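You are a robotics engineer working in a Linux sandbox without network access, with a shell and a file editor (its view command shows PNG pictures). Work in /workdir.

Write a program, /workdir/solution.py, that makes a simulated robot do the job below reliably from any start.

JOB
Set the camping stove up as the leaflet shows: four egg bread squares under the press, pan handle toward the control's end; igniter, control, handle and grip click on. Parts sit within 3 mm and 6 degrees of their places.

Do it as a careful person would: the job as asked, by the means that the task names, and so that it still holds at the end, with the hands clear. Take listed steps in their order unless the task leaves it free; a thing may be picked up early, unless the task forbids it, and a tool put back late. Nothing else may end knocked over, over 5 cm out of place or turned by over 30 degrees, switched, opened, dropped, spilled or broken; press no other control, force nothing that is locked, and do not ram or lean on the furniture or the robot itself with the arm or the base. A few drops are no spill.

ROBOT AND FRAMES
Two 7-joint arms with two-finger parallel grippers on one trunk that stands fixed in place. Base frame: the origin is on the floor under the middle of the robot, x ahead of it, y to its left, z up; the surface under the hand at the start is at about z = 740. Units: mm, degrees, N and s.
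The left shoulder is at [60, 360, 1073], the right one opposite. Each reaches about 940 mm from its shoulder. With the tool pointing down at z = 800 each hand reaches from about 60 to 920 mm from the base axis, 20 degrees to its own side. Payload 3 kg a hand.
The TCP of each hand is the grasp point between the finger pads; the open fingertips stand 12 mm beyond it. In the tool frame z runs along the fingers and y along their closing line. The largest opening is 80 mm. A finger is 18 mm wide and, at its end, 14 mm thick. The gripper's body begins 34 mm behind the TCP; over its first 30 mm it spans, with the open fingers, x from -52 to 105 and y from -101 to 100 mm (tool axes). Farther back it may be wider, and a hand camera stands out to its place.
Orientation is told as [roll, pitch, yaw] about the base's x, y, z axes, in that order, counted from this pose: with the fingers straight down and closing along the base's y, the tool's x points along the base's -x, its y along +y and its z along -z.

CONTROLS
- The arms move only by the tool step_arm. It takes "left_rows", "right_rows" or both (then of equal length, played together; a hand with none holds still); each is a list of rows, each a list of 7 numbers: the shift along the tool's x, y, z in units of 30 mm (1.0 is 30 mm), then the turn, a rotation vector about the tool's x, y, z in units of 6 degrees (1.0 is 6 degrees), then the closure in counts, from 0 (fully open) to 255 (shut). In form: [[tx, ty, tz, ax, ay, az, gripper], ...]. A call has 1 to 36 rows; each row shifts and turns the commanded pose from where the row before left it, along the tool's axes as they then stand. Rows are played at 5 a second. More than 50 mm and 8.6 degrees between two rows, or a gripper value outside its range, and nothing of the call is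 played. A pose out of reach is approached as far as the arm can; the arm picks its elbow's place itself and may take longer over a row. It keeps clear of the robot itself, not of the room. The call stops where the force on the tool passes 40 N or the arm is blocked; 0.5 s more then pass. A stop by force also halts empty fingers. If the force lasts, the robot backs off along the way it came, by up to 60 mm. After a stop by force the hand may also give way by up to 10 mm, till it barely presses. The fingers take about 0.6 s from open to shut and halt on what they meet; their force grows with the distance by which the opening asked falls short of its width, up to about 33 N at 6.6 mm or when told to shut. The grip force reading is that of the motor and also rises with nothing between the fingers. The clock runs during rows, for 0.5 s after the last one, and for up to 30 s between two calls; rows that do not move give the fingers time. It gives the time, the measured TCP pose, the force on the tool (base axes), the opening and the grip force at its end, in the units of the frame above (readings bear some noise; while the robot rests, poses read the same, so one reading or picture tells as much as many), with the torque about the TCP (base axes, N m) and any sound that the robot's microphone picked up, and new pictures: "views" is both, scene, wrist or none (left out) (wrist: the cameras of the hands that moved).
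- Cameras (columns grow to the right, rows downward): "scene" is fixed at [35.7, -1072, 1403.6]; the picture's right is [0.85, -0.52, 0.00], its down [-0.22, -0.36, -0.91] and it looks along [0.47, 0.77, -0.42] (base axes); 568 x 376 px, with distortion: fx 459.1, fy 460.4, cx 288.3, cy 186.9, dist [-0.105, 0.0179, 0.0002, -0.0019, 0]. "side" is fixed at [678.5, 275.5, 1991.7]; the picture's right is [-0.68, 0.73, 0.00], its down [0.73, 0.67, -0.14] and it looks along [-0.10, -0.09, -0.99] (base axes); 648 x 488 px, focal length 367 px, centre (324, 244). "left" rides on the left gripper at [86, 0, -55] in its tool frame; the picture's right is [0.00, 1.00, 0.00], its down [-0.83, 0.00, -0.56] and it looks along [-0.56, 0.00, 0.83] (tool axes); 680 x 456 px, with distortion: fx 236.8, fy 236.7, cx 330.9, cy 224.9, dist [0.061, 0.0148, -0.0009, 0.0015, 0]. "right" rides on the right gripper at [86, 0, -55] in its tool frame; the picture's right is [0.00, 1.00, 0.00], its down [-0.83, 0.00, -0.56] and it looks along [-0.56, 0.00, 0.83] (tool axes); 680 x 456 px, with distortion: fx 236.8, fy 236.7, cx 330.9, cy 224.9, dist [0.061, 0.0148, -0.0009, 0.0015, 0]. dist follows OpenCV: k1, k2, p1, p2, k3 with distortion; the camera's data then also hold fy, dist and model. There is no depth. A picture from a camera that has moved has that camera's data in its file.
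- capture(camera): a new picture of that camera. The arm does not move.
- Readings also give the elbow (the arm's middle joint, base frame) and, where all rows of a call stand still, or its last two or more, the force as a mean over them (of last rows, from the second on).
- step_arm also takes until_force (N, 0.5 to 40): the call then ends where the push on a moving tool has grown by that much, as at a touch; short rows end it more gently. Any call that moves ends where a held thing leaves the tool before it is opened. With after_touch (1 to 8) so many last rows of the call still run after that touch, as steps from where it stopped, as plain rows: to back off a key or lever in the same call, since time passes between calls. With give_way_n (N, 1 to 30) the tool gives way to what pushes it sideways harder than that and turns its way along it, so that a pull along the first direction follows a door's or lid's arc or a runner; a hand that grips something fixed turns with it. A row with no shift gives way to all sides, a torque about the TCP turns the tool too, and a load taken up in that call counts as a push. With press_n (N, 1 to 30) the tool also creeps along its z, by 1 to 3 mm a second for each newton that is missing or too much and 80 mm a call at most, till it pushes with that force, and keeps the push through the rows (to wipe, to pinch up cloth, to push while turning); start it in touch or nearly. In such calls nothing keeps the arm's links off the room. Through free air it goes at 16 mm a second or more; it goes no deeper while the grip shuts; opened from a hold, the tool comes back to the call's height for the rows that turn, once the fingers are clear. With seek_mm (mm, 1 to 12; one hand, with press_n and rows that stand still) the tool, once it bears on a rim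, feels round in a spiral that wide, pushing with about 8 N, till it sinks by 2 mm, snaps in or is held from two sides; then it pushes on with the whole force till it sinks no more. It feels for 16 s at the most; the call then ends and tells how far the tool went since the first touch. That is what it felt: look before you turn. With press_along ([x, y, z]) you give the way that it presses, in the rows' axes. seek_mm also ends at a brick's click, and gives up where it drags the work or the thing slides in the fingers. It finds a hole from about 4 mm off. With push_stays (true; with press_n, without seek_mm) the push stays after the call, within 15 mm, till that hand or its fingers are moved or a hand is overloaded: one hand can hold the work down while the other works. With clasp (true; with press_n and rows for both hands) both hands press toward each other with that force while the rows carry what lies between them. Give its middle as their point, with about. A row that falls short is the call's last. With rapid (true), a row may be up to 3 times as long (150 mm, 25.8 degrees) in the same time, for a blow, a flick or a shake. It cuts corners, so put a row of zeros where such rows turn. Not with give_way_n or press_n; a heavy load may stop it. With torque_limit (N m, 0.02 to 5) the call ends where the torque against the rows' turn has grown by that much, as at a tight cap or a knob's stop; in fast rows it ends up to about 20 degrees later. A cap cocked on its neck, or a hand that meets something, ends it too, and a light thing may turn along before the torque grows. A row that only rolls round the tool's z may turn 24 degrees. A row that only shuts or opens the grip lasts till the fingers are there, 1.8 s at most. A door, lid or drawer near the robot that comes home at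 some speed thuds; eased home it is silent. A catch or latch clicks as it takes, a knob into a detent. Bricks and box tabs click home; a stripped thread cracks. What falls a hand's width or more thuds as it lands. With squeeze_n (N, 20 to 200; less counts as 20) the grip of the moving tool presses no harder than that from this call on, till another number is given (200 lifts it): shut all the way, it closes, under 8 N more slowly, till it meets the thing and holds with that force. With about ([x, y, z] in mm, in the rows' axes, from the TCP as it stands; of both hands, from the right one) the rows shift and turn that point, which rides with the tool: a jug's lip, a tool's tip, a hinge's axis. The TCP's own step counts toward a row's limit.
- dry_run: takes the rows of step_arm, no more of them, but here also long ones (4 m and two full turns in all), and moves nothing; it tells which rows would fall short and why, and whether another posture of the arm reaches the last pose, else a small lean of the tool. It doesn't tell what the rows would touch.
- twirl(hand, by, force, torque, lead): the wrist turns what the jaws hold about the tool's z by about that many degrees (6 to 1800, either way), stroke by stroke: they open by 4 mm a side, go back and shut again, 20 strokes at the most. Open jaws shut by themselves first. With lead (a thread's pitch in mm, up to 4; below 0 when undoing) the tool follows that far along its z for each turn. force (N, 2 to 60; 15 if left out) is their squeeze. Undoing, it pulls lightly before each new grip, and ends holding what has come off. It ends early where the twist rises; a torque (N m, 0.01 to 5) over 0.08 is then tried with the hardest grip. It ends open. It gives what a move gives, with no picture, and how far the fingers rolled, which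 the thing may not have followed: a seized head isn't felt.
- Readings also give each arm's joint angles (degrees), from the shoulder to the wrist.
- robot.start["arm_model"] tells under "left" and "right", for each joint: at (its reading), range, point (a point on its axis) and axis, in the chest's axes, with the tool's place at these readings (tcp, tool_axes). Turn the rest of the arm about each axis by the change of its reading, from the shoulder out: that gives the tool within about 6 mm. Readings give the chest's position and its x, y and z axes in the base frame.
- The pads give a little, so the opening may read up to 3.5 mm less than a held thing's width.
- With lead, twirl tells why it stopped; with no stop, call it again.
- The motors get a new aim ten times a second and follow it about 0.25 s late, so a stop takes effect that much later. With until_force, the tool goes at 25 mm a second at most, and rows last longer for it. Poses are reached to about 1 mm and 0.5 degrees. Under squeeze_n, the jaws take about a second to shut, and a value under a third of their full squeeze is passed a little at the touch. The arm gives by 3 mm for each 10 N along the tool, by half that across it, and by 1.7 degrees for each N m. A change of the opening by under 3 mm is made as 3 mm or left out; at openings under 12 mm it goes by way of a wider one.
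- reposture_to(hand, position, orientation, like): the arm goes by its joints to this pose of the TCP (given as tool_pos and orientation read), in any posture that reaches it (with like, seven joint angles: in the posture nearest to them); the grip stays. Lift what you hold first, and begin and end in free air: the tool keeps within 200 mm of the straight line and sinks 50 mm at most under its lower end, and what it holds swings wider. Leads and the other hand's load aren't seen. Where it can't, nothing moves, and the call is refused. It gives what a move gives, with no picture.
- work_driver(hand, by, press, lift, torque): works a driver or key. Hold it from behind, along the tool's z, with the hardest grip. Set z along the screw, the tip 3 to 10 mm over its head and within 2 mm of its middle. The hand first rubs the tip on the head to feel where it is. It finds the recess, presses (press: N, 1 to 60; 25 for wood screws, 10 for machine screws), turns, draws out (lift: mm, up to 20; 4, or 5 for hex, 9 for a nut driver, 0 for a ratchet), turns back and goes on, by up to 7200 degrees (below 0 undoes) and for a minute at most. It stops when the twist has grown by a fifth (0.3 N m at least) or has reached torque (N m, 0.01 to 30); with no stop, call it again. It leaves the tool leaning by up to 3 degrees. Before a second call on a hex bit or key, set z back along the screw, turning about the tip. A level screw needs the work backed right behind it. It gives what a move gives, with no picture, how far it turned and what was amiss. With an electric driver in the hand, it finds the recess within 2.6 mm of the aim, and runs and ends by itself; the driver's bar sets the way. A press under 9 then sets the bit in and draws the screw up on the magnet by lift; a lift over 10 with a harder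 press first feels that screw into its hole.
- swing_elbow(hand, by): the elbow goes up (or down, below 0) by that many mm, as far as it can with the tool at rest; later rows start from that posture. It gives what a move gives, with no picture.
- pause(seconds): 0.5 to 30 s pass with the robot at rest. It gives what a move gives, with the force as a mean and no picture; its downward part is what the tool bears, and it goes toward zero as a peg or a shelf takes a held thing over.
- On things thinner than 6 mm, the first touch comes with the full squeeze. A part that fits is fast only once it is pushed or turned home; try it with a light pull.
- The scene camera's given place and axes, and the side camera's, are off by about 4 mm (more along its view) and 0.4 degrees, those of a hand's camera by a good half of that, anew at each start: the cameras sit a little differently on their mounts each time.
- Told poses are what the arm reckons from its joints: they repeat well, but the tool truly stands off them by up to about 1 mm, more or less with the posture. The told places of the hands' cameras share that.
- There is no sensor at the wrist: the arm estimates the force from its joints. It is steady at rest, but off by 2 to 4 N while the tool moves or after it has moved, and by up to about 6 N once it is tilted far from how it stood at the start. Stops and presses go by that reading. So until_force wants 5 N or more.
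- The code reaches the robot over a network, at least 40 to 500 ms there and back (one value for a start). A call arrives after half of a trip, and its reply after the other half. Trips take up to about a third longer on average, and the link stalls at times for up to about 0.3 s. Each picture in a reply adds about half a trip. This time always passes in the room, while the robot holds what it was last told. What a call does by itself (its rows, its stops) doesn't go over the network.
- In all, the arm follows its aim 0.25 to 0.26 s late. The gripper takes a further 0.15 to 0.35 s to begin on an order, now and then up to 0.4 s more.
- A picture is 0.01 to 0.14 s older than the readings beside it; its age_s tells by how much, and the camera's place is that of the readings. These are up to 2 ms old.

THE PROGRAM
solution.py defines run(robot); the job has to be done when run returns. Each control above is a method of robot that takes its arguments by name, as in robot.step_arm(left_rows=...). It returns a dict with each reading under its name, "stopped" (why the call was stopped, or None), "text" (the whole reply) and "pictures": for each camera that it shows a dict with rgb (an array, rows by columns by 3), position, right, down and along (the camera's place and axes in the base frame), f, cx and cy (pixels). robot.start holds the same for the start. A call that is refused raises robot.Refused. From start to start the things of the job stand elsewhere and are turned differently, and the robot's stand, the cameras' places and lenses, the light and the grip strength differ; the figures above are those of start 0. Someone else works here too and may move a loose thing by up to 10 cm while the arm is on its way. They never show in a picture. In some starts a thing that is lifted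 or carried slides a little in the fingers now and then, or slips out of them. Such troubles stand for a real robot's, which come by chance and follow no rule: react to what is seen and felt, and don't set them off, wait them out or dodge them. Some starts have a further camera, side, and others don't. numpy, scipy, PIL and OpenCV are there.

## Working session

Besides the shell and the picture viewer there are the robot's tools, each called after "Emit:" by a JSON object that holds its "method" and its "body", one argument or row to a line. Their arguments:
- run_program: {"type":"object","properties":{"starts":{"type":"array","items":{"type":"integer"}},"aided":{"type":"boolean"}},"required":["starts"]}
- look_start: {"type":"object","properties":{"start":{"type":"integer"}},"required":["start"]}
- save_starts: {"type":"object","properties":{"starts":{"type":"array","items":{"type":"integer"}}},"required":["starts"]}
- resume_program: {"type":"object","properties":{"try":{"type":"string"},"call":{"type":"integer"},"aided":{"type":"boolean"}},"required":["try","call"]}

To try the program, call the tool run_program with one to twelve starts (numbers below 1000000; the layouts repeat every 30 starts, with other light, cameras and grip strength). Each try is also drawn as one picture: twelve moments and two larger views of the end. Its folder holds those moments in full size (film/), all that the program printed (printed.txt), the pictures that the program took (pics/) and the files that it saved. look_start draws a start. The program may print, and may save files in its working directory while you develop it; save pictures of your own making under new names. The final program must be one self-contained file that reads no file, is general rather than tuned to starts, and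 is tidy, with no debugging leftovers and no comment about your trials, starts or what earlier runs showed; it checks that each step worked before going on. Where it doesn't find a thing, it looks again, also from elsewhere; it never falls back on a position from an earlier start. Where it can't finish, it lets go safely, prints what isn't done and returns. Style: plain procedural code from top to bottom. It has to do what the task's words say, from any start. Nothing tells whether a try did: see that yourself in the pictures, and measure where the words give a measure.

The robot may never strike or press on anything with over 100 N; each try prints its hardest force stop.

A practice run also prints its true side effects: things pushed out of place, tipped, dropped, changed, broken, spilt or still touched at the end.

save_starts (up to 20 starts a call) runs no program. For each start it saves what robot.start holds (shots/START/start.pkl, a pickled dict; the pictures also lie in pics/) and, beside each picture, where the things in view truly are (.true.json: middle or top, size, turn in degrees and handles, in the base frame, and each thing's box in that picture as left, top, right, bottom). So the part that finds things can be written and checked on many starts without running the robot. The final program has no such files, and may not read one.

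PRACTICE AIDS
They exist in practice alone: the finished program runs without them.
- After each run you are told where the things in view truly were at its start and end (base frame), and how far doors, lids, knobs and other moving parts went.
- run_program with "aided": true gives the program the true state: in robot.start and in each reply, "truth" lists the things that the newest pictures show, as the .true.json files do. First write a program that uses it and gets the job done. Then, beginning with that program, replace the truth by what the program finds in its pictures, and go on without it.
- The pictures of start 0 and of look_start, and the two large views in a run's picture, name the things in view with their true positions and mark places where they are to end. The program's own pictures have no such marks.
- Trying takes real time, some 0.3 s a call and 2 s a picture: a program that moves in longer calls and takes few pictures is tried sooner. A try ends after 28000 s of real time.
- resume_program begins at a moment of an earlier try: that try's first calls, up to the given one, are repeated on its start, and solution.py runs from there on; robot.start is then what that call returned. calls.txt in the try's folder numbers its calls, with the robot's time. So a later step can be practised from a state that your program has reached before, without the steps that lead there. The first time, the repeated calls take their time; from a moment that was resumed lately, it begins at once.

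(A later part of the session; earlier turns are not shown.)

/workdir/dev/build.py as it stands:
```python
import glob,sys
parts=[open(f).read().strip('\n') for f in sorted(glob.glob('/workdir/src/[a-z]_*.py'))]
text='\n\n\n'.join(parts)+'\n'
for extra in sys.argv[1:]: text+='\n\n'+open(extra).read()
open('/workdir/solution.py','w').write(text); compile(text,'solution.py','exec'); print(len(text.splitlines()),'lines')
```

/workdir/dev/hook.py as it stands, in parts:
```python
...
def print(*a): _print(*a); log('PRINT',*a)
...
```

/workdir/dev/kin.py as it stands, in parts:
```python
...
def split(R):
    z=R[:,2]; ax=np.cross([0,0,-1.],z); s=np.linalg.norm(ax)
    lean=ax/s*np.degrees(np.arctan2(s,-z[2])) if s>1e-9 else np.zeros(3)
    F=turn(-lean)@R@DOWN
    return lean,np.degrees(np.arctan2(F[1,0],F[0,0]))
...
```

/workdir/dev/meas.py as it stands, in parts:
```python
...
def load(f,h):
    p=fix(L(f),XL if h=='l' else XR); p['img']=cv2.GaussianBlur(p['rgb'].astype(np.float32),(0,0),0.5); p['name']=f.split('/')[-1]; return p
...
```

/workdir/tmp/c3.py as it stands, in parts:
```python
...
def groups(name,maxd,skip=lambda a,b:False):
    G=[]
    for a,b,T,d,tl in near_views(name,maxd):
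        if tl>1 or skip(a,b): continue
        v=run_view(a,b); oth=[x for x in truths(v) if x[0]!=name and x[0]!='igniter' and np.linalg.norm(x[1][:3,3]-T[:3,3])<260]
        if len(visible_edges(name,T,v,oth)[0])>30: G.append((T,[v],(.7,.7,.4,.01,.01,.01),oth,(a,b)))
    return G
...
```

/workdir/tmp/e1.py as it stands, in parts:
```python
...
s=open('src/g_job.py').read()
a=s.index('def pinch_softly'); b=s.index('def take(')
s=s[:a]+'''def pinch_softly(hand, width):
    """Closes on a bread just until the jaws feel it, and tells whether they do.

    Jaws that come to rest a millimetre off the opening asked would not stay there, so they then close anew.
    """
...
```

```bash
cd /workdir; python3 dev/judge.py <<'E'
24 stove 536 57 778 84; bowl 541 26 805 0; base 539 26 813 0; ring 540 27 825 0; cover 541 26 833 0; stand 541 25 824 174; pan 543 42 864 84; bread 500 -8 861 -96; bread 574 -16 861 174; bread 507 67 861 84; bread 581 59 861 -6; press 541 26 887 -6; igniter 580 22 814 0; control 606 138 809 84; handle 557 177 878 84; grip 541 26 905 0
25 stove 642 49 778 -88; bowl 635 78 805 0; base 635 79 813 0; ring 634 79 825 0; cover 634 79 833 0; stand 635 79 824 92; pan 634 62 864 -88; bread 596 40 861 2; bread 596 114 861 -88; bread 672 42 861 92; bread 669 116 861 -88; press 633 78 887 92; igniter 594 77 814 0; control 583 -41 809 -88; handle 639 -73 878 -88; grip 633 78 905 0
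26 stove 652 48 778 -94; bowl 647 79 805 0; base 648 78 813 0; ring 647 78 825 0; cover 647 78 833 0; stand 648 80 824 -3; pan 646 60 864 -93; bread 612 117 861 -94; bread 688 111 861 -4; bread 607 42 861 176; bread 682 37 861 -4; press 647 78 887 -4; igniter 607 81 814 0; control 584 -35 809 -94; handle 638 -75 878 -93; grip 647 78 905 0
27 stove 641 -40 778 -89; bowl 633 -10 805 0; base 633 -10 813 0; ring 633 -9 825 0; cover 633 -10 833 0; stand 632 -10 824 -178; pan 633 -29 864 -89; bread 596 26 861 -179; bread 597 -48 861 1; bread 673 -46 861 1; bread 670 27 861 -89; press 634 -12 887 -89; igniter 593 -10 814 0; control 580 -129 809 -90; handle 635 -164 878 -89; grip 634 -12 905 0
28 stove 593 57 778 -90; bowl 586 87 805 0; base 586 88 813 0; ring 587 88 825 0; cover 587 88 833 0; stand 587 88 824 -179; pan 587 70 864 -89; bread 623 125 861 90; bread 549 50 861 0; bread 548 125 861 -89; bread 624 50 861 -180; press 586 86 887 90; igniter 546 87 814 0; control 531 -31 809 -89; handle 589 -65 878 -89; grip 586 86 905 0
29 stove 541 61 778 2; bowl 510 52 805 0; base 512 53 813 0; ring 512 52 825 0; cover 512 53 833 0; stand 511 53 824 3; pan 527 53 864 2; bread 472 88 861 -88; bread 550 16 861 -88; bread 547 91 861 -178; bread 475 13 861 -88; press 512 52 887 2; igniter 513 12 814 0; control 631 3 809 2; handle 662 57 878 1; grip 512 52 905 0
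E
```

```text
24 bowl 1.3, base 0.9, ring 0.6, cover 1.3, stand 1.9/0, pan 1.7/0, bread 1.8/0, bread 1.3/0, bread 1.0/0, bread 0.9/0, press 1.3/0, igniter 0.5, control 0.9/0, handle 1.3/0, grip 1.3
25 bowl 1.3, base 1.1, ring 0.3, cover 0.3, stand 1.1/0, pan 0.6/0, bread 1.7/0, bread 1.4/0, bread 1.0/0, bread 2.0/0, press 1.2/0, igniter 0.3, control 0.2/0, handle 0.4/0, grip 1.2
26 bowl 0.6, base 1.0, ring 0.4, cover 0.4, stand 1.8/1, pan 2.0/1, bread 1.6/0, bread 2.4/0, bread 1.5/0, bread 1.3/0, press 0.4/0, igniter 0.3, control 0.5/0, handle 2.3/1, grip 0.4
27 bowl 0.5, base 0.5, ring 1.2, cover 0.5, stand 1.5/1, pan 2.5/0, bread 1.1/0, bread 0.6/0, bread 1.7/0, bread 1.2/0, press 1.9/0, igniter 1.0, control 0.5/-1, handle 2.6/0, grip 1.9
28 bowl 0.0, base 1.0, ring 1.4, cover 1.4, stand 1.4/1, pan 0.9/1, bread 0.7/0, bread 0.8/0, bread 0.6/1, bread 0.7/0, press 1.0/0, igniter 0.0, control 0.0/1, handle 2.2/1, grip 1.0
29 bowl 1.6, base 0.7, ring 1.2, cover 0.7, stand 0.3/1, pan 0.9/0, bread 1.3/0, bread 0.7/0, bread 1.0/0, bread 1.1/0, press 1.2/0, igniter 1.0, control 0.9/0, handle 0.8/-1, grip 1.2
```

View /workdir/runs/047_start24/film.png

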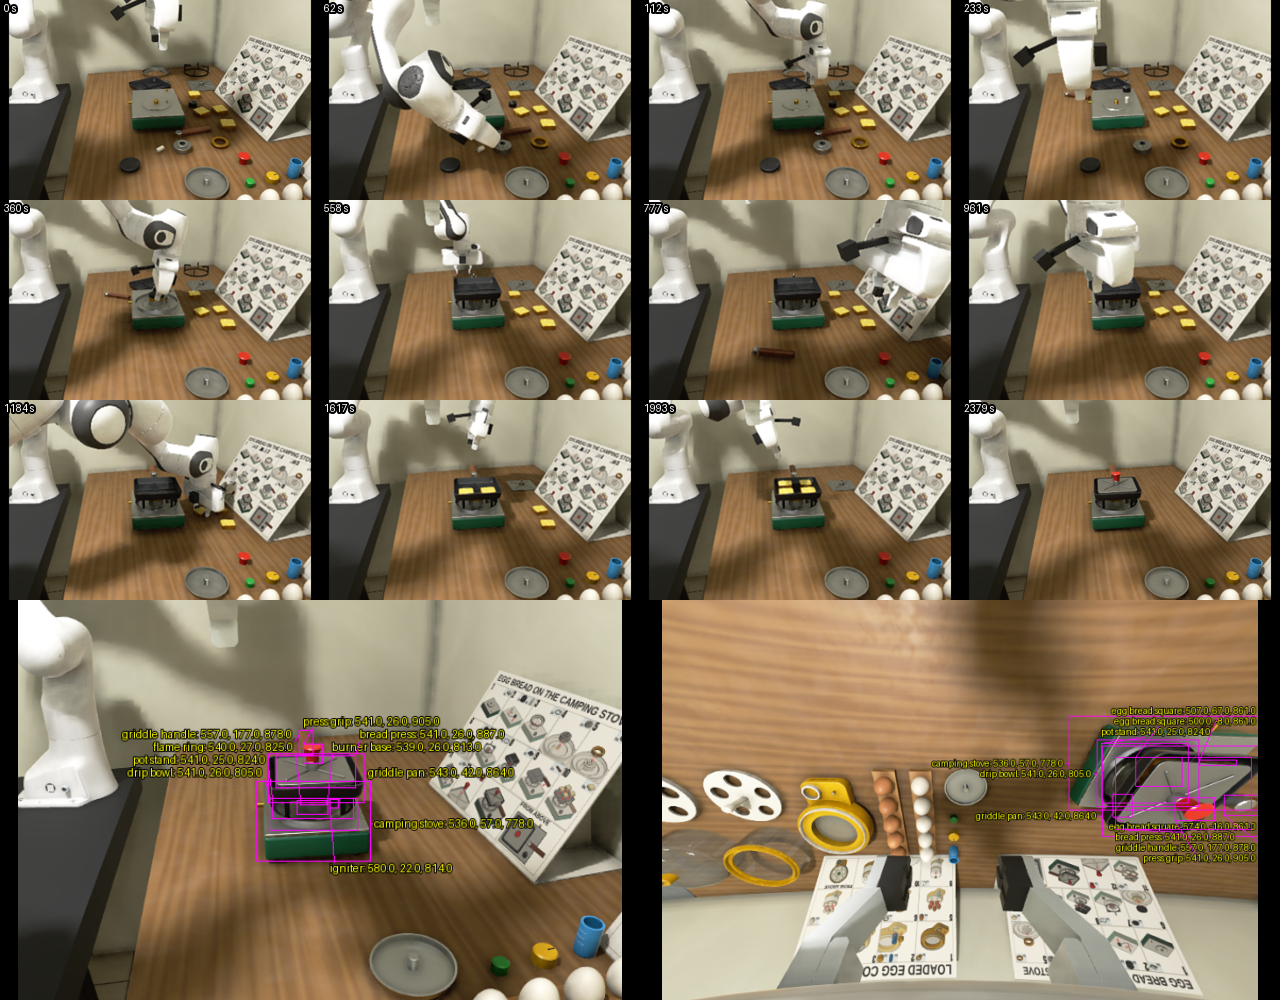

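```bash
cd /workdir; cat > tmp/pre.py <<'E'
import glob,json,cv2,sys,numpy as np
d=glob.glob(f'runs/{sys.argv[1][:3]}_start{sys.argv[1][4:]}')[0]
fs=[f for f in sorted(glob.glob(d+'/pics/*.png'),key=lambda f:int(f.split('/')[-1].split('_')[0])) if not f.split('/')[-1].startswith('000')]
caps=[l.split() for l in open(d+'/calls.txt') if 'capture' in l]
P=[np.array(json.load(open(f[:-4]+'.json'))['position']) for f in fs]
idx=[k-1 for k in range(1,len(fs)) if np.linalg.norm(P[k]-P[0])<4]
T=[]
for k in idx:
    print(k,caps[k][:2],fs[k][-14:],P[k],'prev',caps[k-1][:2],P[k-1])
    im=cv2.resize(cv2.imread(fs[k])[110:410,180:480],(250,250)); cv2.putText(im,caps[k][1],(3,16),0,.55,(255,255,255),2); T.append(im)
while len(T)%5: T.append(T[0]*0)
cv2.imwrite('tmp/a.png',np.vstack([np.hstack(T[i:i+5]) for i in range(0,len(T),5)]))
E
python3 tmp/pre.py 047_24
```

```text
48 ['270', '496.9'] s/311_left.png [ 339.5  239.  1011.5] prev ['267', '492.8'] [308.7 309.5 888.5]
62 ['345', '638.1'] /391_right.png [ 429.7 -193.6  882.6] prev ['342', '633.6'] [ 631.2 -175.7  881.3]
72 ['389', '725.7'] s/437_left.png [ 511.  -200.6  991.5] prev ['386', '722.0'] [ 504.1 -218.7  859. ]
98 ['555', '1041.5'] s/610_left.png [481.7  -2.1 977.4] prev ['550', '1034.7'] [494.9  -3.8 982.8]
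107 ['594', '1106.2'] /650_right.png [691.  -69.5 864.5] prev ['583', '1091.5'] [690.5 -69.5 863.8]
123 ['671', '1234.1'] /729_right.png [690.8 -70.2 864. ] prev ['664', '1225.0'] [690.3 -71.1 864.3]
135 ['718', '1311.2'] /777_right.png [690.5 -70.5 863.6] prev ['711', '1301.8'] [690.2 -69.9 862.6]
144 ['759', '1385.2'] /820_right.png [ 851.1 -113.3  870.9] prev ['752', '1375.9'] [ 849.  -117.7  870.7]
153 ['799', '1457.0'] /861_right.png [ 851.8 -112.3  871. ] prev ['792', '1447.9'] [ 850.1 -114.3  871. ]
167 ['872', '1589.3'] /935_right.png [691.7 -66.3 865. ] prev ['865', '1580.2'] [691.9 -65.8 864.5]
176 ['908', '1656.0'] /972_right.png [692.5 -66.1 863.4] prev ['901', '1646.6'] [692.4 -66.1 863.9]
186 ['950', '1729.7'] 1015_right.png [ 850.4 -117.   871.2] prev ['943', '1720.6'] [ 850.1 -116.7  871.1]
195 ['990', '1803.3'] 1056_right.png [ 850.5 -115.5  872.2] prev ['983', '1794.2'] [ 849.2 -119.1  870. ]
222 ['1143', '2063.8'] 1211_right.png [ 640.6 -265.3 1025.6] prev ['1140', '2059.0'] [ 707.8 -358.7  874.1]
235 ['1190', '2153.2'] 1259_right.png [ 710.3 -239.8 1032.4] prev ['1187', '2148.9'] [ 633.6 -198.7 1053.2]
```

View /workdir/tmp/a.png

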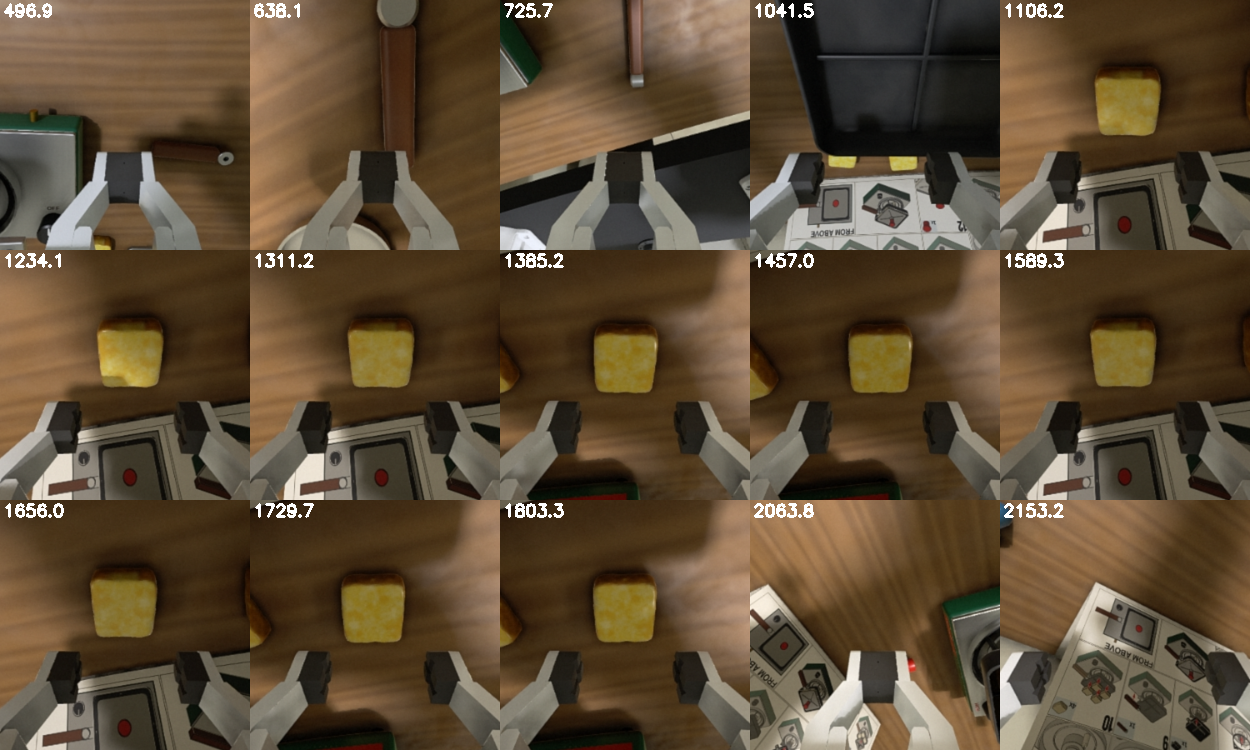

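```bash
cd /workdir; sed -n '583,595p' runs/047_start24/calls.txt | tr '\n' ';'; cat > solution.py <<'E'
import numpy as np
def run(robot):
    h='right'; s=robot.start; print(s[h+'_tool_pos'],s[h+'_orientation'],s[h+'_finger_gap'])
    st=dict(c=0)
    def go(gap=None,dz=0,n=1):
        if gap is not None: st['c']=int(round(255*(1-gap/80)))
        return robot.step_arm(right_rows=[[0,0,dz/30/n,0,0,0,st['c']]]*n)
    def bread():
        tr=robot.capture(camera=h)['truth']; tr=tr['things'] if isinstance(tr,dict) else tr
        b=[t for t in tr if 'bread square' in t['name']]; p=s[h+'_tool_pos']
        t=min(b,key=lambda t:np.hypot(t['centre'][0]-p[0],t['centre'][1]-p[1])); return t
    print(bread())
    for w in (48.3,48.3,47.7,47.1,46.5):
        a=go(w+4.3); b=go(w); c=go(n=2); d=go(dz=-12,n=2); z=bread()['centre'][2]; go(dz=12,n=3)
        print(w,[(r[h+'_finger_gap'],r[h+'_grasp_force']) for r in (a,b,c,d)],'z',z); go(62)
E
```

```text
583 1091.5 s capture;584 1093.1 s step_arm;585 1095.4 s step_arm;586 1096.7 s step_arm;587 1098.0 s step_arm;588 1099.3 s step_arm;589 1101.2 s step_arm;590 1102.2 s step_arm;591 1103.3 s step_arm;592 1104.4 s step_arm;593 1106.0 s step_arm;594 1106.2 s capture;595 1107.6 s step_arm;
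```

Emit:
{"method": "resume_program", "body": {
  "try": "047_start24",
  "call": 585,
  "aided": true
}}

```text
start 24: the program ran to its end; ended at 1132 s after 36 calls; force stops 0; side effects: none; picture: runs/048_start24/film.png
truly, at the start (base frame, mm): camping stove middle [536.0, 57.0, 778.0], turned 84.0 degrees; drip bowl middle [638.0, 543.0, 747.0], turned -2.0 degrees; burner base middle [578.0, -182.0, 751.0], turned -61.0 degrees; flame ring middle [701.0, -184.0, 745.0], turned 82.0 degrees; flame cover middle [416.0, -228.0, 747.0], turned 121.0 degrees; pot stand middle [872.0, 506.0, 763.0], turned 105.0 degrees; griddle pan middle [580.0, 326.0, 756.0], turned 21.0 degrees; egg bread square middle [747.0, 184.0, 749.0], turned -99.0 degrees; egg bread square middle [716.0, 17.0, 749.0], turned -72.0 degrees; egg bread square middle [794.0, 17.0, 749.0], turned -87.0 degrees; egg bread square middle [774.0, -91.0, 749.0], turned -104.0 degrees; bread press middle [827.0, 301.0, 757.0], turned -95.0 degrees; igniter middle [511.0, -174.0, 747.0], turned -149.0 degrees; gas control middle [706.0, 92.0, 750.0], turned 82.0 degrees; griddle handle middle [639.0, -107.0, 748.0], turned 2.0 degrees; press grip middle [728.0, -282.0, 753.0], turned -11.0 degrees
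truly, at the end (base frame, mm): camping stove middle [536.0, 57.0, 778.0], turned 84.0 degrees; drip bowl middle [541.0, 26.0, 805.0], turned -23.0 degrees; burner base middle [539.0, 26.0, 813.0], turned 24.0 degrees; flame ring middle [540.0, 27.0, 825.0], turned 107.0 degrees; flame cover middle [541.0, 26.0, 833.0], turned 101.0 degrees; pot stand middle [541.0, 25.0, 824.0], turned 174.0 degrees; griddle pan middle [543.0, 42.0, 864.0], turned 84.0 degrees; egg bread square middle [752.0, 188.0, 749.0], turned -91.0 degrees; egg bread square middle [716.0, 17.0, 749.0], turned -72.0 degrees; egg bread square middle [794.0, 17.0, 749.0], turned -87.0 degrees; egg bread square middle [773.0, -92.0, 749.0], turned -105.0 degrees; bread press middle [827.0, 301.0, 757.0], turned -95.0 degrees; igniter middle [580.0, 22.0, 814.0], turned 87.0 degrees; gas control middle [606.0, 138.0, 809.0], turned 84.0 degrees; griddle handle middle [557.0, 177.0, 878.0], turned 84.0 degrees; press grip middle [728.0, -282.0, 753.0], turned -11.0 degrees
[773.8, -91.8, 759.4] [0.1, -0.1, -15.0] 65.1
{'name': 'egg bread square', 'centre': [774.0, -91.0, 749.0], 'size': [49.0, 49.0, 18.0], 'yaw': -104.0, 'tilt': 0, 'foot_top_z': [740.0, 758.0]}
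48.3 [(52.9, 0.0), (48.3, 0.7), (48.3, 0.6), (48.3, 0.9)] z 761.0
48.3 [(52.4, 0.1), (48.6, 0.6), (48.6, 1.3), (48.6, 0.8)] z 761.0
47.7 [(52.4, 0.1), (47.8, 0.4), (47.8, 0.8), (47.8, 0.7)] z 761.0
47.1 [(51.6, 0.1), (47.0, 1.4), (47.2, 1.7), (47.2, 1.9)] z 760.0
46.5 [(51.3, 0.0), (46.7, 2.3), (46.7, 2.2), (47.5, 4.3)] z 760.0
```

```bash
cd /workdir; cp solution.py tmp/probe1.py; python3 dev/build.py
```

```text
2022 lines
```

```bash
cd /workdir; cat > tmp/bg.py <<'E'
import re,glob,numpy as np
for f in sorted(glob.glob('runs/039*/log.txt')+glob.glob('runs/04[0-3]*/log.txt')):
    L=open(f).read().split('\n'); out=[]; full=[]
    for i,l in enumerate(L):
        m=re.search(r'gap (\S+) (\S+) el',l)
        if m and 12<float(m.group(1))<35 and float(m.group(2))>15: full.append(float(m.group(2)))
        if re.search(r'load bread \d prior',l) and re.search(r' [lr] 1 ',L[i-1]):
            j=i-1; seq=[]
            while re.search(r' [lr] 1 ',L[j]): seq.append(re.search(r'gap (\S+) (\S+) el',L[j]).groups()); j-=1
            lost='no longer in' in L[i+3]
            out.append(f"{l.split('gap')[-1].strip()}/{seq[0][1]}"+(f"x{len(seq)}" if len(seq)>2 else '')+('LOST' if lost else ''))
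    print(f[5:-8],f'full{np.median(full):.0f}',' '.join(out))
E
python3 tmp/bg.py | cut -c1-200
```

```text
039_start14 full36 48.0/0.0 46.5/2.7x3
039_start15 full39 48.6/0.5 48.3/0.0x4 48.6/0.0 48.3/0.6 48.3/1.2 46.9/3.3x3
039_start17 full33 60.2/1.0 48.6/0.9 48.0/0.4 48.6/1.8 48.3/1.1
039_start5 full41 48.5/0.5 46.5/2.5x3 48.0/0.2 48.0/0.3
040_start12 full34 46.8/1.9x3 46.8/3.2x3 47.9/1.9LOST 48.3/0.0 48.3/0.7
040_start16 full38 48.8/3.1x6 48.4/1.6 47.1/2.3x3 48.6/0.6x4 48.6/2.3 48.8/0.0
040_start6 full35 48.3/0.8 48.3/1.2 48.6/0.9x4 48.3/1.4
041_start18 full33 49.0/1.2
041_start19 full42 47.8/1.5x4LOST 48.6/1.5 46.7/3.0x3 46.7/2.0x3 48.1/0.6
041_start31 full29 46.9/2.1x3 46.5/1.2x3 48.6/0.0x4 46.9/3.3x3
041_start33 full35 48.3/0.9 48.6/0.9 48.3/0.0x4 46.9/3.3x5 48.6/1.1 48.6/1.9
041_start38 full38 48.0/0.7 48.0/0.2 46.8/3.2x3 48.0/0.3
041_start40 full43 48.7/0.0 48.4/0.1 48.7/0.3 48.7/2.2 48.2/0.0 48.2/0.9
042_start18 full33 48.4/1.2 48.3/1.4x9 48.4/0.6 48.1/0.5 48.1/0.6
042_start19 full42 48.6/0.7 47.0/2.7x3 47.0/3.3x3 48.6/0.0x4 47.0/0.2x3
042_start35 full32 49.0/3.5 47.9/0.4 48.2/0.9
042_start38 full38 48.0/0.7 48.4/1.1 48.4/0.1x4 48.4/1.6 48.4/1.4
043_start32 full42 48.5/1.7 48.5/0.1 48.8/1.0x4 48.3/1.6
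043_start36 full35 46.9/3.1x3 46.5/3.2x3 49.0/2.1 48.3/1.4 46.9/3.7x3
043_start39 full40 46.3/1.4x3 46.3/2.4x3 48.2/0.6 48.8/0.0
043_start42 full29 48.6/0.3 49.0/0.9x4 48.7/0.8x6 46.6/0.8x3
```

```bash
cd /workdir && wc -l src/*.py
```

```text
  235 src/a_shapes.py
  209 src/b_look.py
  221 src/c_find.py
  280 src/d_arm.py
  302 src/e_plan.py
  216 src/f_survey.py
  216 src/g_job.py
  335 src/h_main.py
 2014 total
```

```bash
cd /workdir && cat src/g_job.py
```

```text
# ---------------------------------------------------------------- handling one part

HOVER = 50 * UP
SOCKETS = CLICKS + ('base', 'ring', 'cover')


def approach(name, hand, at_tool, T):
    """Hovers over at_tool and returns the pose of the part, which was at T, as seen from there."""
    travel(hand, moved(at_tool, HOVER))
    view = look(hand)
    seen = measure(name, T, [view])
    if seen is None:
        raise RuntimeError('it is no longer where it was')
    return way_up(name, seen, [view])


def lower(hand, at_tool, force=7, slack=2.0):
    """Goes down to at_tool, feeling its way at the end, and returns how far short of it the tool is.

    The arm only estimates the force, so a touch more than slack short counts once a further push ends there too.
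    """
    short = tool(hand)[2, 3] - at_tool[2, 3]
    move(hand, moved(at_tool, short * UP), moved(at_tool, min(short, 28) * UP), pace=14)
    for _ in range(4):
        move(hand, at_tool, pace=4, until_force=force)
        before, short = short, tool(hand)[2, 3] - at_tool[2, 3]
        if short < slack or short > before - 1.5:
            break
    return short


def downward(hand, inward=0.19):
    """The way to press, in the tool's axes. The arm yields outward under load; inward makes up for that."""
    radial = unit((tool(hand)[:3, 3] - W['shoulder'][hand]) * [1, 1, 0])
    return (unit(-UP - inward * radial) @ tool(hand)[:3, :3]).tolist()


def rise(hand, by=HOVER):
    move(hand, moved(tool(hand), by), pace=14)


def squeeze(hand):
    return W['last'][hand + '_grasp_force']


def pinch_softly(hand, width):
    """Closes on a bread just until the jaws bear on it.

    Jaws that come to rest a millimetre off the opening asked would not stay there.
    """
    for attempt in range(12):
        set_gap(hand, width + 4.3 + 0.4 * (attempt % 3))
        set_gap(hand, width - 0.3 * (attempt > 3))
        if opening(hand) < width - 0.8:
            set_gap(hand, opening(hand) + 0.6)
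        rest(hand, 2)
        if width - 3 < opening(hand) < width + 0.8:
            return


def grasp(name, hand, gap):
    """Closes the jaws and tells whether the part is between them."""
    if kind(name) == 'bread':
        pinch_softly(hand, gap - min(0.15 * len(W['failed']), 0.9))
    else:
        set_gap(hand, 0)
    return 0.5 * gap < opening(hand) < gap + 8


def close_on(name, step, source):
    """Grips the part that rests at source, and returns its pose in the tool's frame."""
    hand = step['hand']
    if lower(hand, source @ step['take']) > 2.5:
        raise RuntimeError('the fingers met something on their way down')
    if not grasp(name, hand, step['gap']):
        raise RuntimeError('the jaws did not close on it')
    # The jaws centre it along their closing line only.
    off = (inverse(tool(hand)) @ source - inverse(step['take']))[:3, 3] * [1, 0, 1]
    return moved(inverse(step['hold']), off)


def note_load(name, hand, held, gap, resting_place):
    """Notes how a part sits in the hand, and where the tool can put it down in case of trouble."""
    W['load'] = dict(hand=hand, name=name, held=held, gap=opening(hand), way_out=resting_place @ inverse(held),
                     squash=min(opening(hand) / (gap + 0.6), 1) if kind(name) == 'bread' else 1)


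def take(name, step):
    """Grips a part and lifts it; False if it turns out to lie otherwise than the step was planned for."""
    hand = step['hand']
    get_ready(hand, step['gap'] + OPEN_BY)
    source = approach(name, hand, step['source'] @ step['take'], step['source'])
    if apart(source, step['source']) > 4 or np.linalg.norm((source - step['source'])[:3, :3]) > 0.3:
        W['things'][name] = source
        return False
    held = close_on(name, step, source)
    note_load(name, hand, held, step['gap'], tool(hand) @ held)
    if name == 'handle' and (opening(hand) < 19) != lies(source):
        # Only the jaws tell for sure whether it lies on its side.
        body = carry(tool(hand) @ held, hull(name))
        upright = flat(*carry(tool(hand) @ held, 7.5 * UP)[:2], body[:, 2].min(), heading(source[:3, 0]))
        release(upright if lies(source) else upright @ LYING[name])
        return False
    del W['things'][name]
    rise(hand)
    check_load(look(hand))
    return True


def check_load(view):
    """Makes sure that the part is still in the hand, and measures how it sits there."""
    load = W['load']
    name, T, at_tool = load['name'], view['tool'] @ load['held'], view['tool']
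    wide = radius(name) > 40
    swing = (6, 6, 5) if wide else (0, 0, 0)
    squashed = at_tool @ np.diag([1, load['squash'], 1, 1]) @ load['held']
    firm, firm_support = fit(name, squashed, [view], (4 if wide else 2, 1.2, 1.0, *swing), at_tool)
    slid, slid_support = fit(name, squashed, [view], (12, 1.2, 12, swing[0], 14, swing[2]), at_tool, tries=1500)
    # Little shows of the igniter and the handle, so edges behind them can pass for a slide.
    if slid_support - firm_support > (max(0.15, 0.9 * firm_support) if name in ('igniter', 'handle') else 0.11):
        T = slid @ inverse(squashed) @ T
    elif firm_support > CONVINCING[kind(name)] and wide and name != 'handle':
        T = firm
    shown = max(firm_support, slid_support) > CONVINCING[kind(name)] and (kind(name) != 'bread' or golden(T, view))
    if opening(load['hand']) < 0.5 * load['gap'] or (squeeze(load['hand']) < 0.45 and not shown):
        W['load'] = None
        W['fallen'].add(name)
        raise RuntimeError('it is no longer in the hand')
    if name == 'control':
        T = oriented(name, T, [view])
    load['held'] = inverse(at_tool) @ T
    return T


def carry_to(target):
    """Carries the load to just over target and returns what the hand's camera sees there."""
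    load = W['load']
    travel(load['hand'], moved(target @ inverse(load['held']), HOVER), carry(load['held'], hull(load['name'], 8)))
    view = look(load['hand'])
    check_load(view)
    return view


def set_level(target):
    """The tool's pose that puts the load at target; a round part keeps the turn that it has."""
    load = W['load']
    if not PERIOD[kind(load['name'])] and load['name'] != 'control':
        now = inverse(target) @ tool(load['hand']) @ load['held']
        target = target @ flat(0, 0, 0, heading(now[:3, 0]))
    return target @ inverse(load['held'])


def release(at, gap=None):
    load, W['load'] = W['load'], None
    W['things'][load['name']] = at
    set_gap(load['hand'], gap or load['gap'] + 1.6 * LOOSE_BY)
    rise(load['hand'])


def set_down(target):
    """Sets the load down in the open."""
    name, hand = W['load']['name'], W['load']['hand']
    carry_to(target)
    lower(hand, moved(set_level(target), -(0.5 if kind(name) == 'bread' else 4) * UP), 5, 6)
    release(target)
    seen = measure(name, target, [look(hand)], 12)
    if seen is None:
        W['fallen'].add(name)
        raise RuntimeError('it did not stay where it was set down')
    W['things'][name] = seen


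def hand_over(options):
    """Passes the load to the other hand, which takes it from the far side, and returns where that can set it down."""
    load = W['load']
    name, giver, taker = load['name'], load['hand'], partner(load['hand'])
    step = plan_meeting(load, options)
    if step is None:
        raise RuntimeError('the other hand cannot take it over')
    travel(giver, step['place'], carry(load['held'], hull(name, 8)))
    set_gap(taker, step['gap'] + OPEN_BY)
    end = tool(giver) @ step['offset']
    travel(taker, end @ pose(-STAND_OFF * UP))
    if not move(taker, end, pace=5, until_force=10) and grasp(name, taker, step['gap']):
        note_load(name, taker, inverse(step['hold']), step['gap'], step['target'])
    idle = partner(W['load']['hand'])
    set_gap(idle, opening(idle) + OPEN_BY)
    move(idle, tool(idle) @ pose(-STAND_OFF * UP), pace=10)
    park(idle)
    if idle == taker:
        raise RuntimeError('the other hand did not get hold of it')
    return step['target']


def drag(name, step):
    """Draws a part that is out of the jaws' reach nearer, with a fingertip."""
    hand, T = step['hand'], W['things'][name]
    back = -20 * step['start'][:3, 2]
    get_ready(hand, step['gap'])
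    seen = W['things'][name] = approach(name, hand, moved(step['start'], back), T)
    if apart(seen, T) > 2:
        return
    start = moved(step['start'], (seen - T)[:3, 3])
    if lower(hand, moved(start, back + 2 * UP)) > 2:
        raise RuntimeError('the fingers met something on their way down')
    move(hand, moved(start, 2 * UP), moved(start, -3 * UP), pace=3, until_force=6)
    strokes = int(np.linalg.norm(step['shift']) / 3) + 1
    stroke = np.r_[step['shift'] @ tool(hand)[:3, :3] / 30 / strokes, 0, 0, 0]
    send(hand, [np.zeros(6)] * 6 + [stroke] * strokes, press_n=4 if kind(name) == 'bread' else 7,
         press_along=downward(hand, 0))
    move(hand, moved(tool(hand), 3 * UP + back), moved(tool(hand), HOVER + back), pace=10)
    seen = measure(name, moved(seen, step['shift']), [look(hand)], 15, twists=(0, -18, 18, -36, 36))
    if seen is None:
        W['fallen'].add(name)
        raise RuntimeError('it did not follow the fingers')
    W['things'][name] = seen
```

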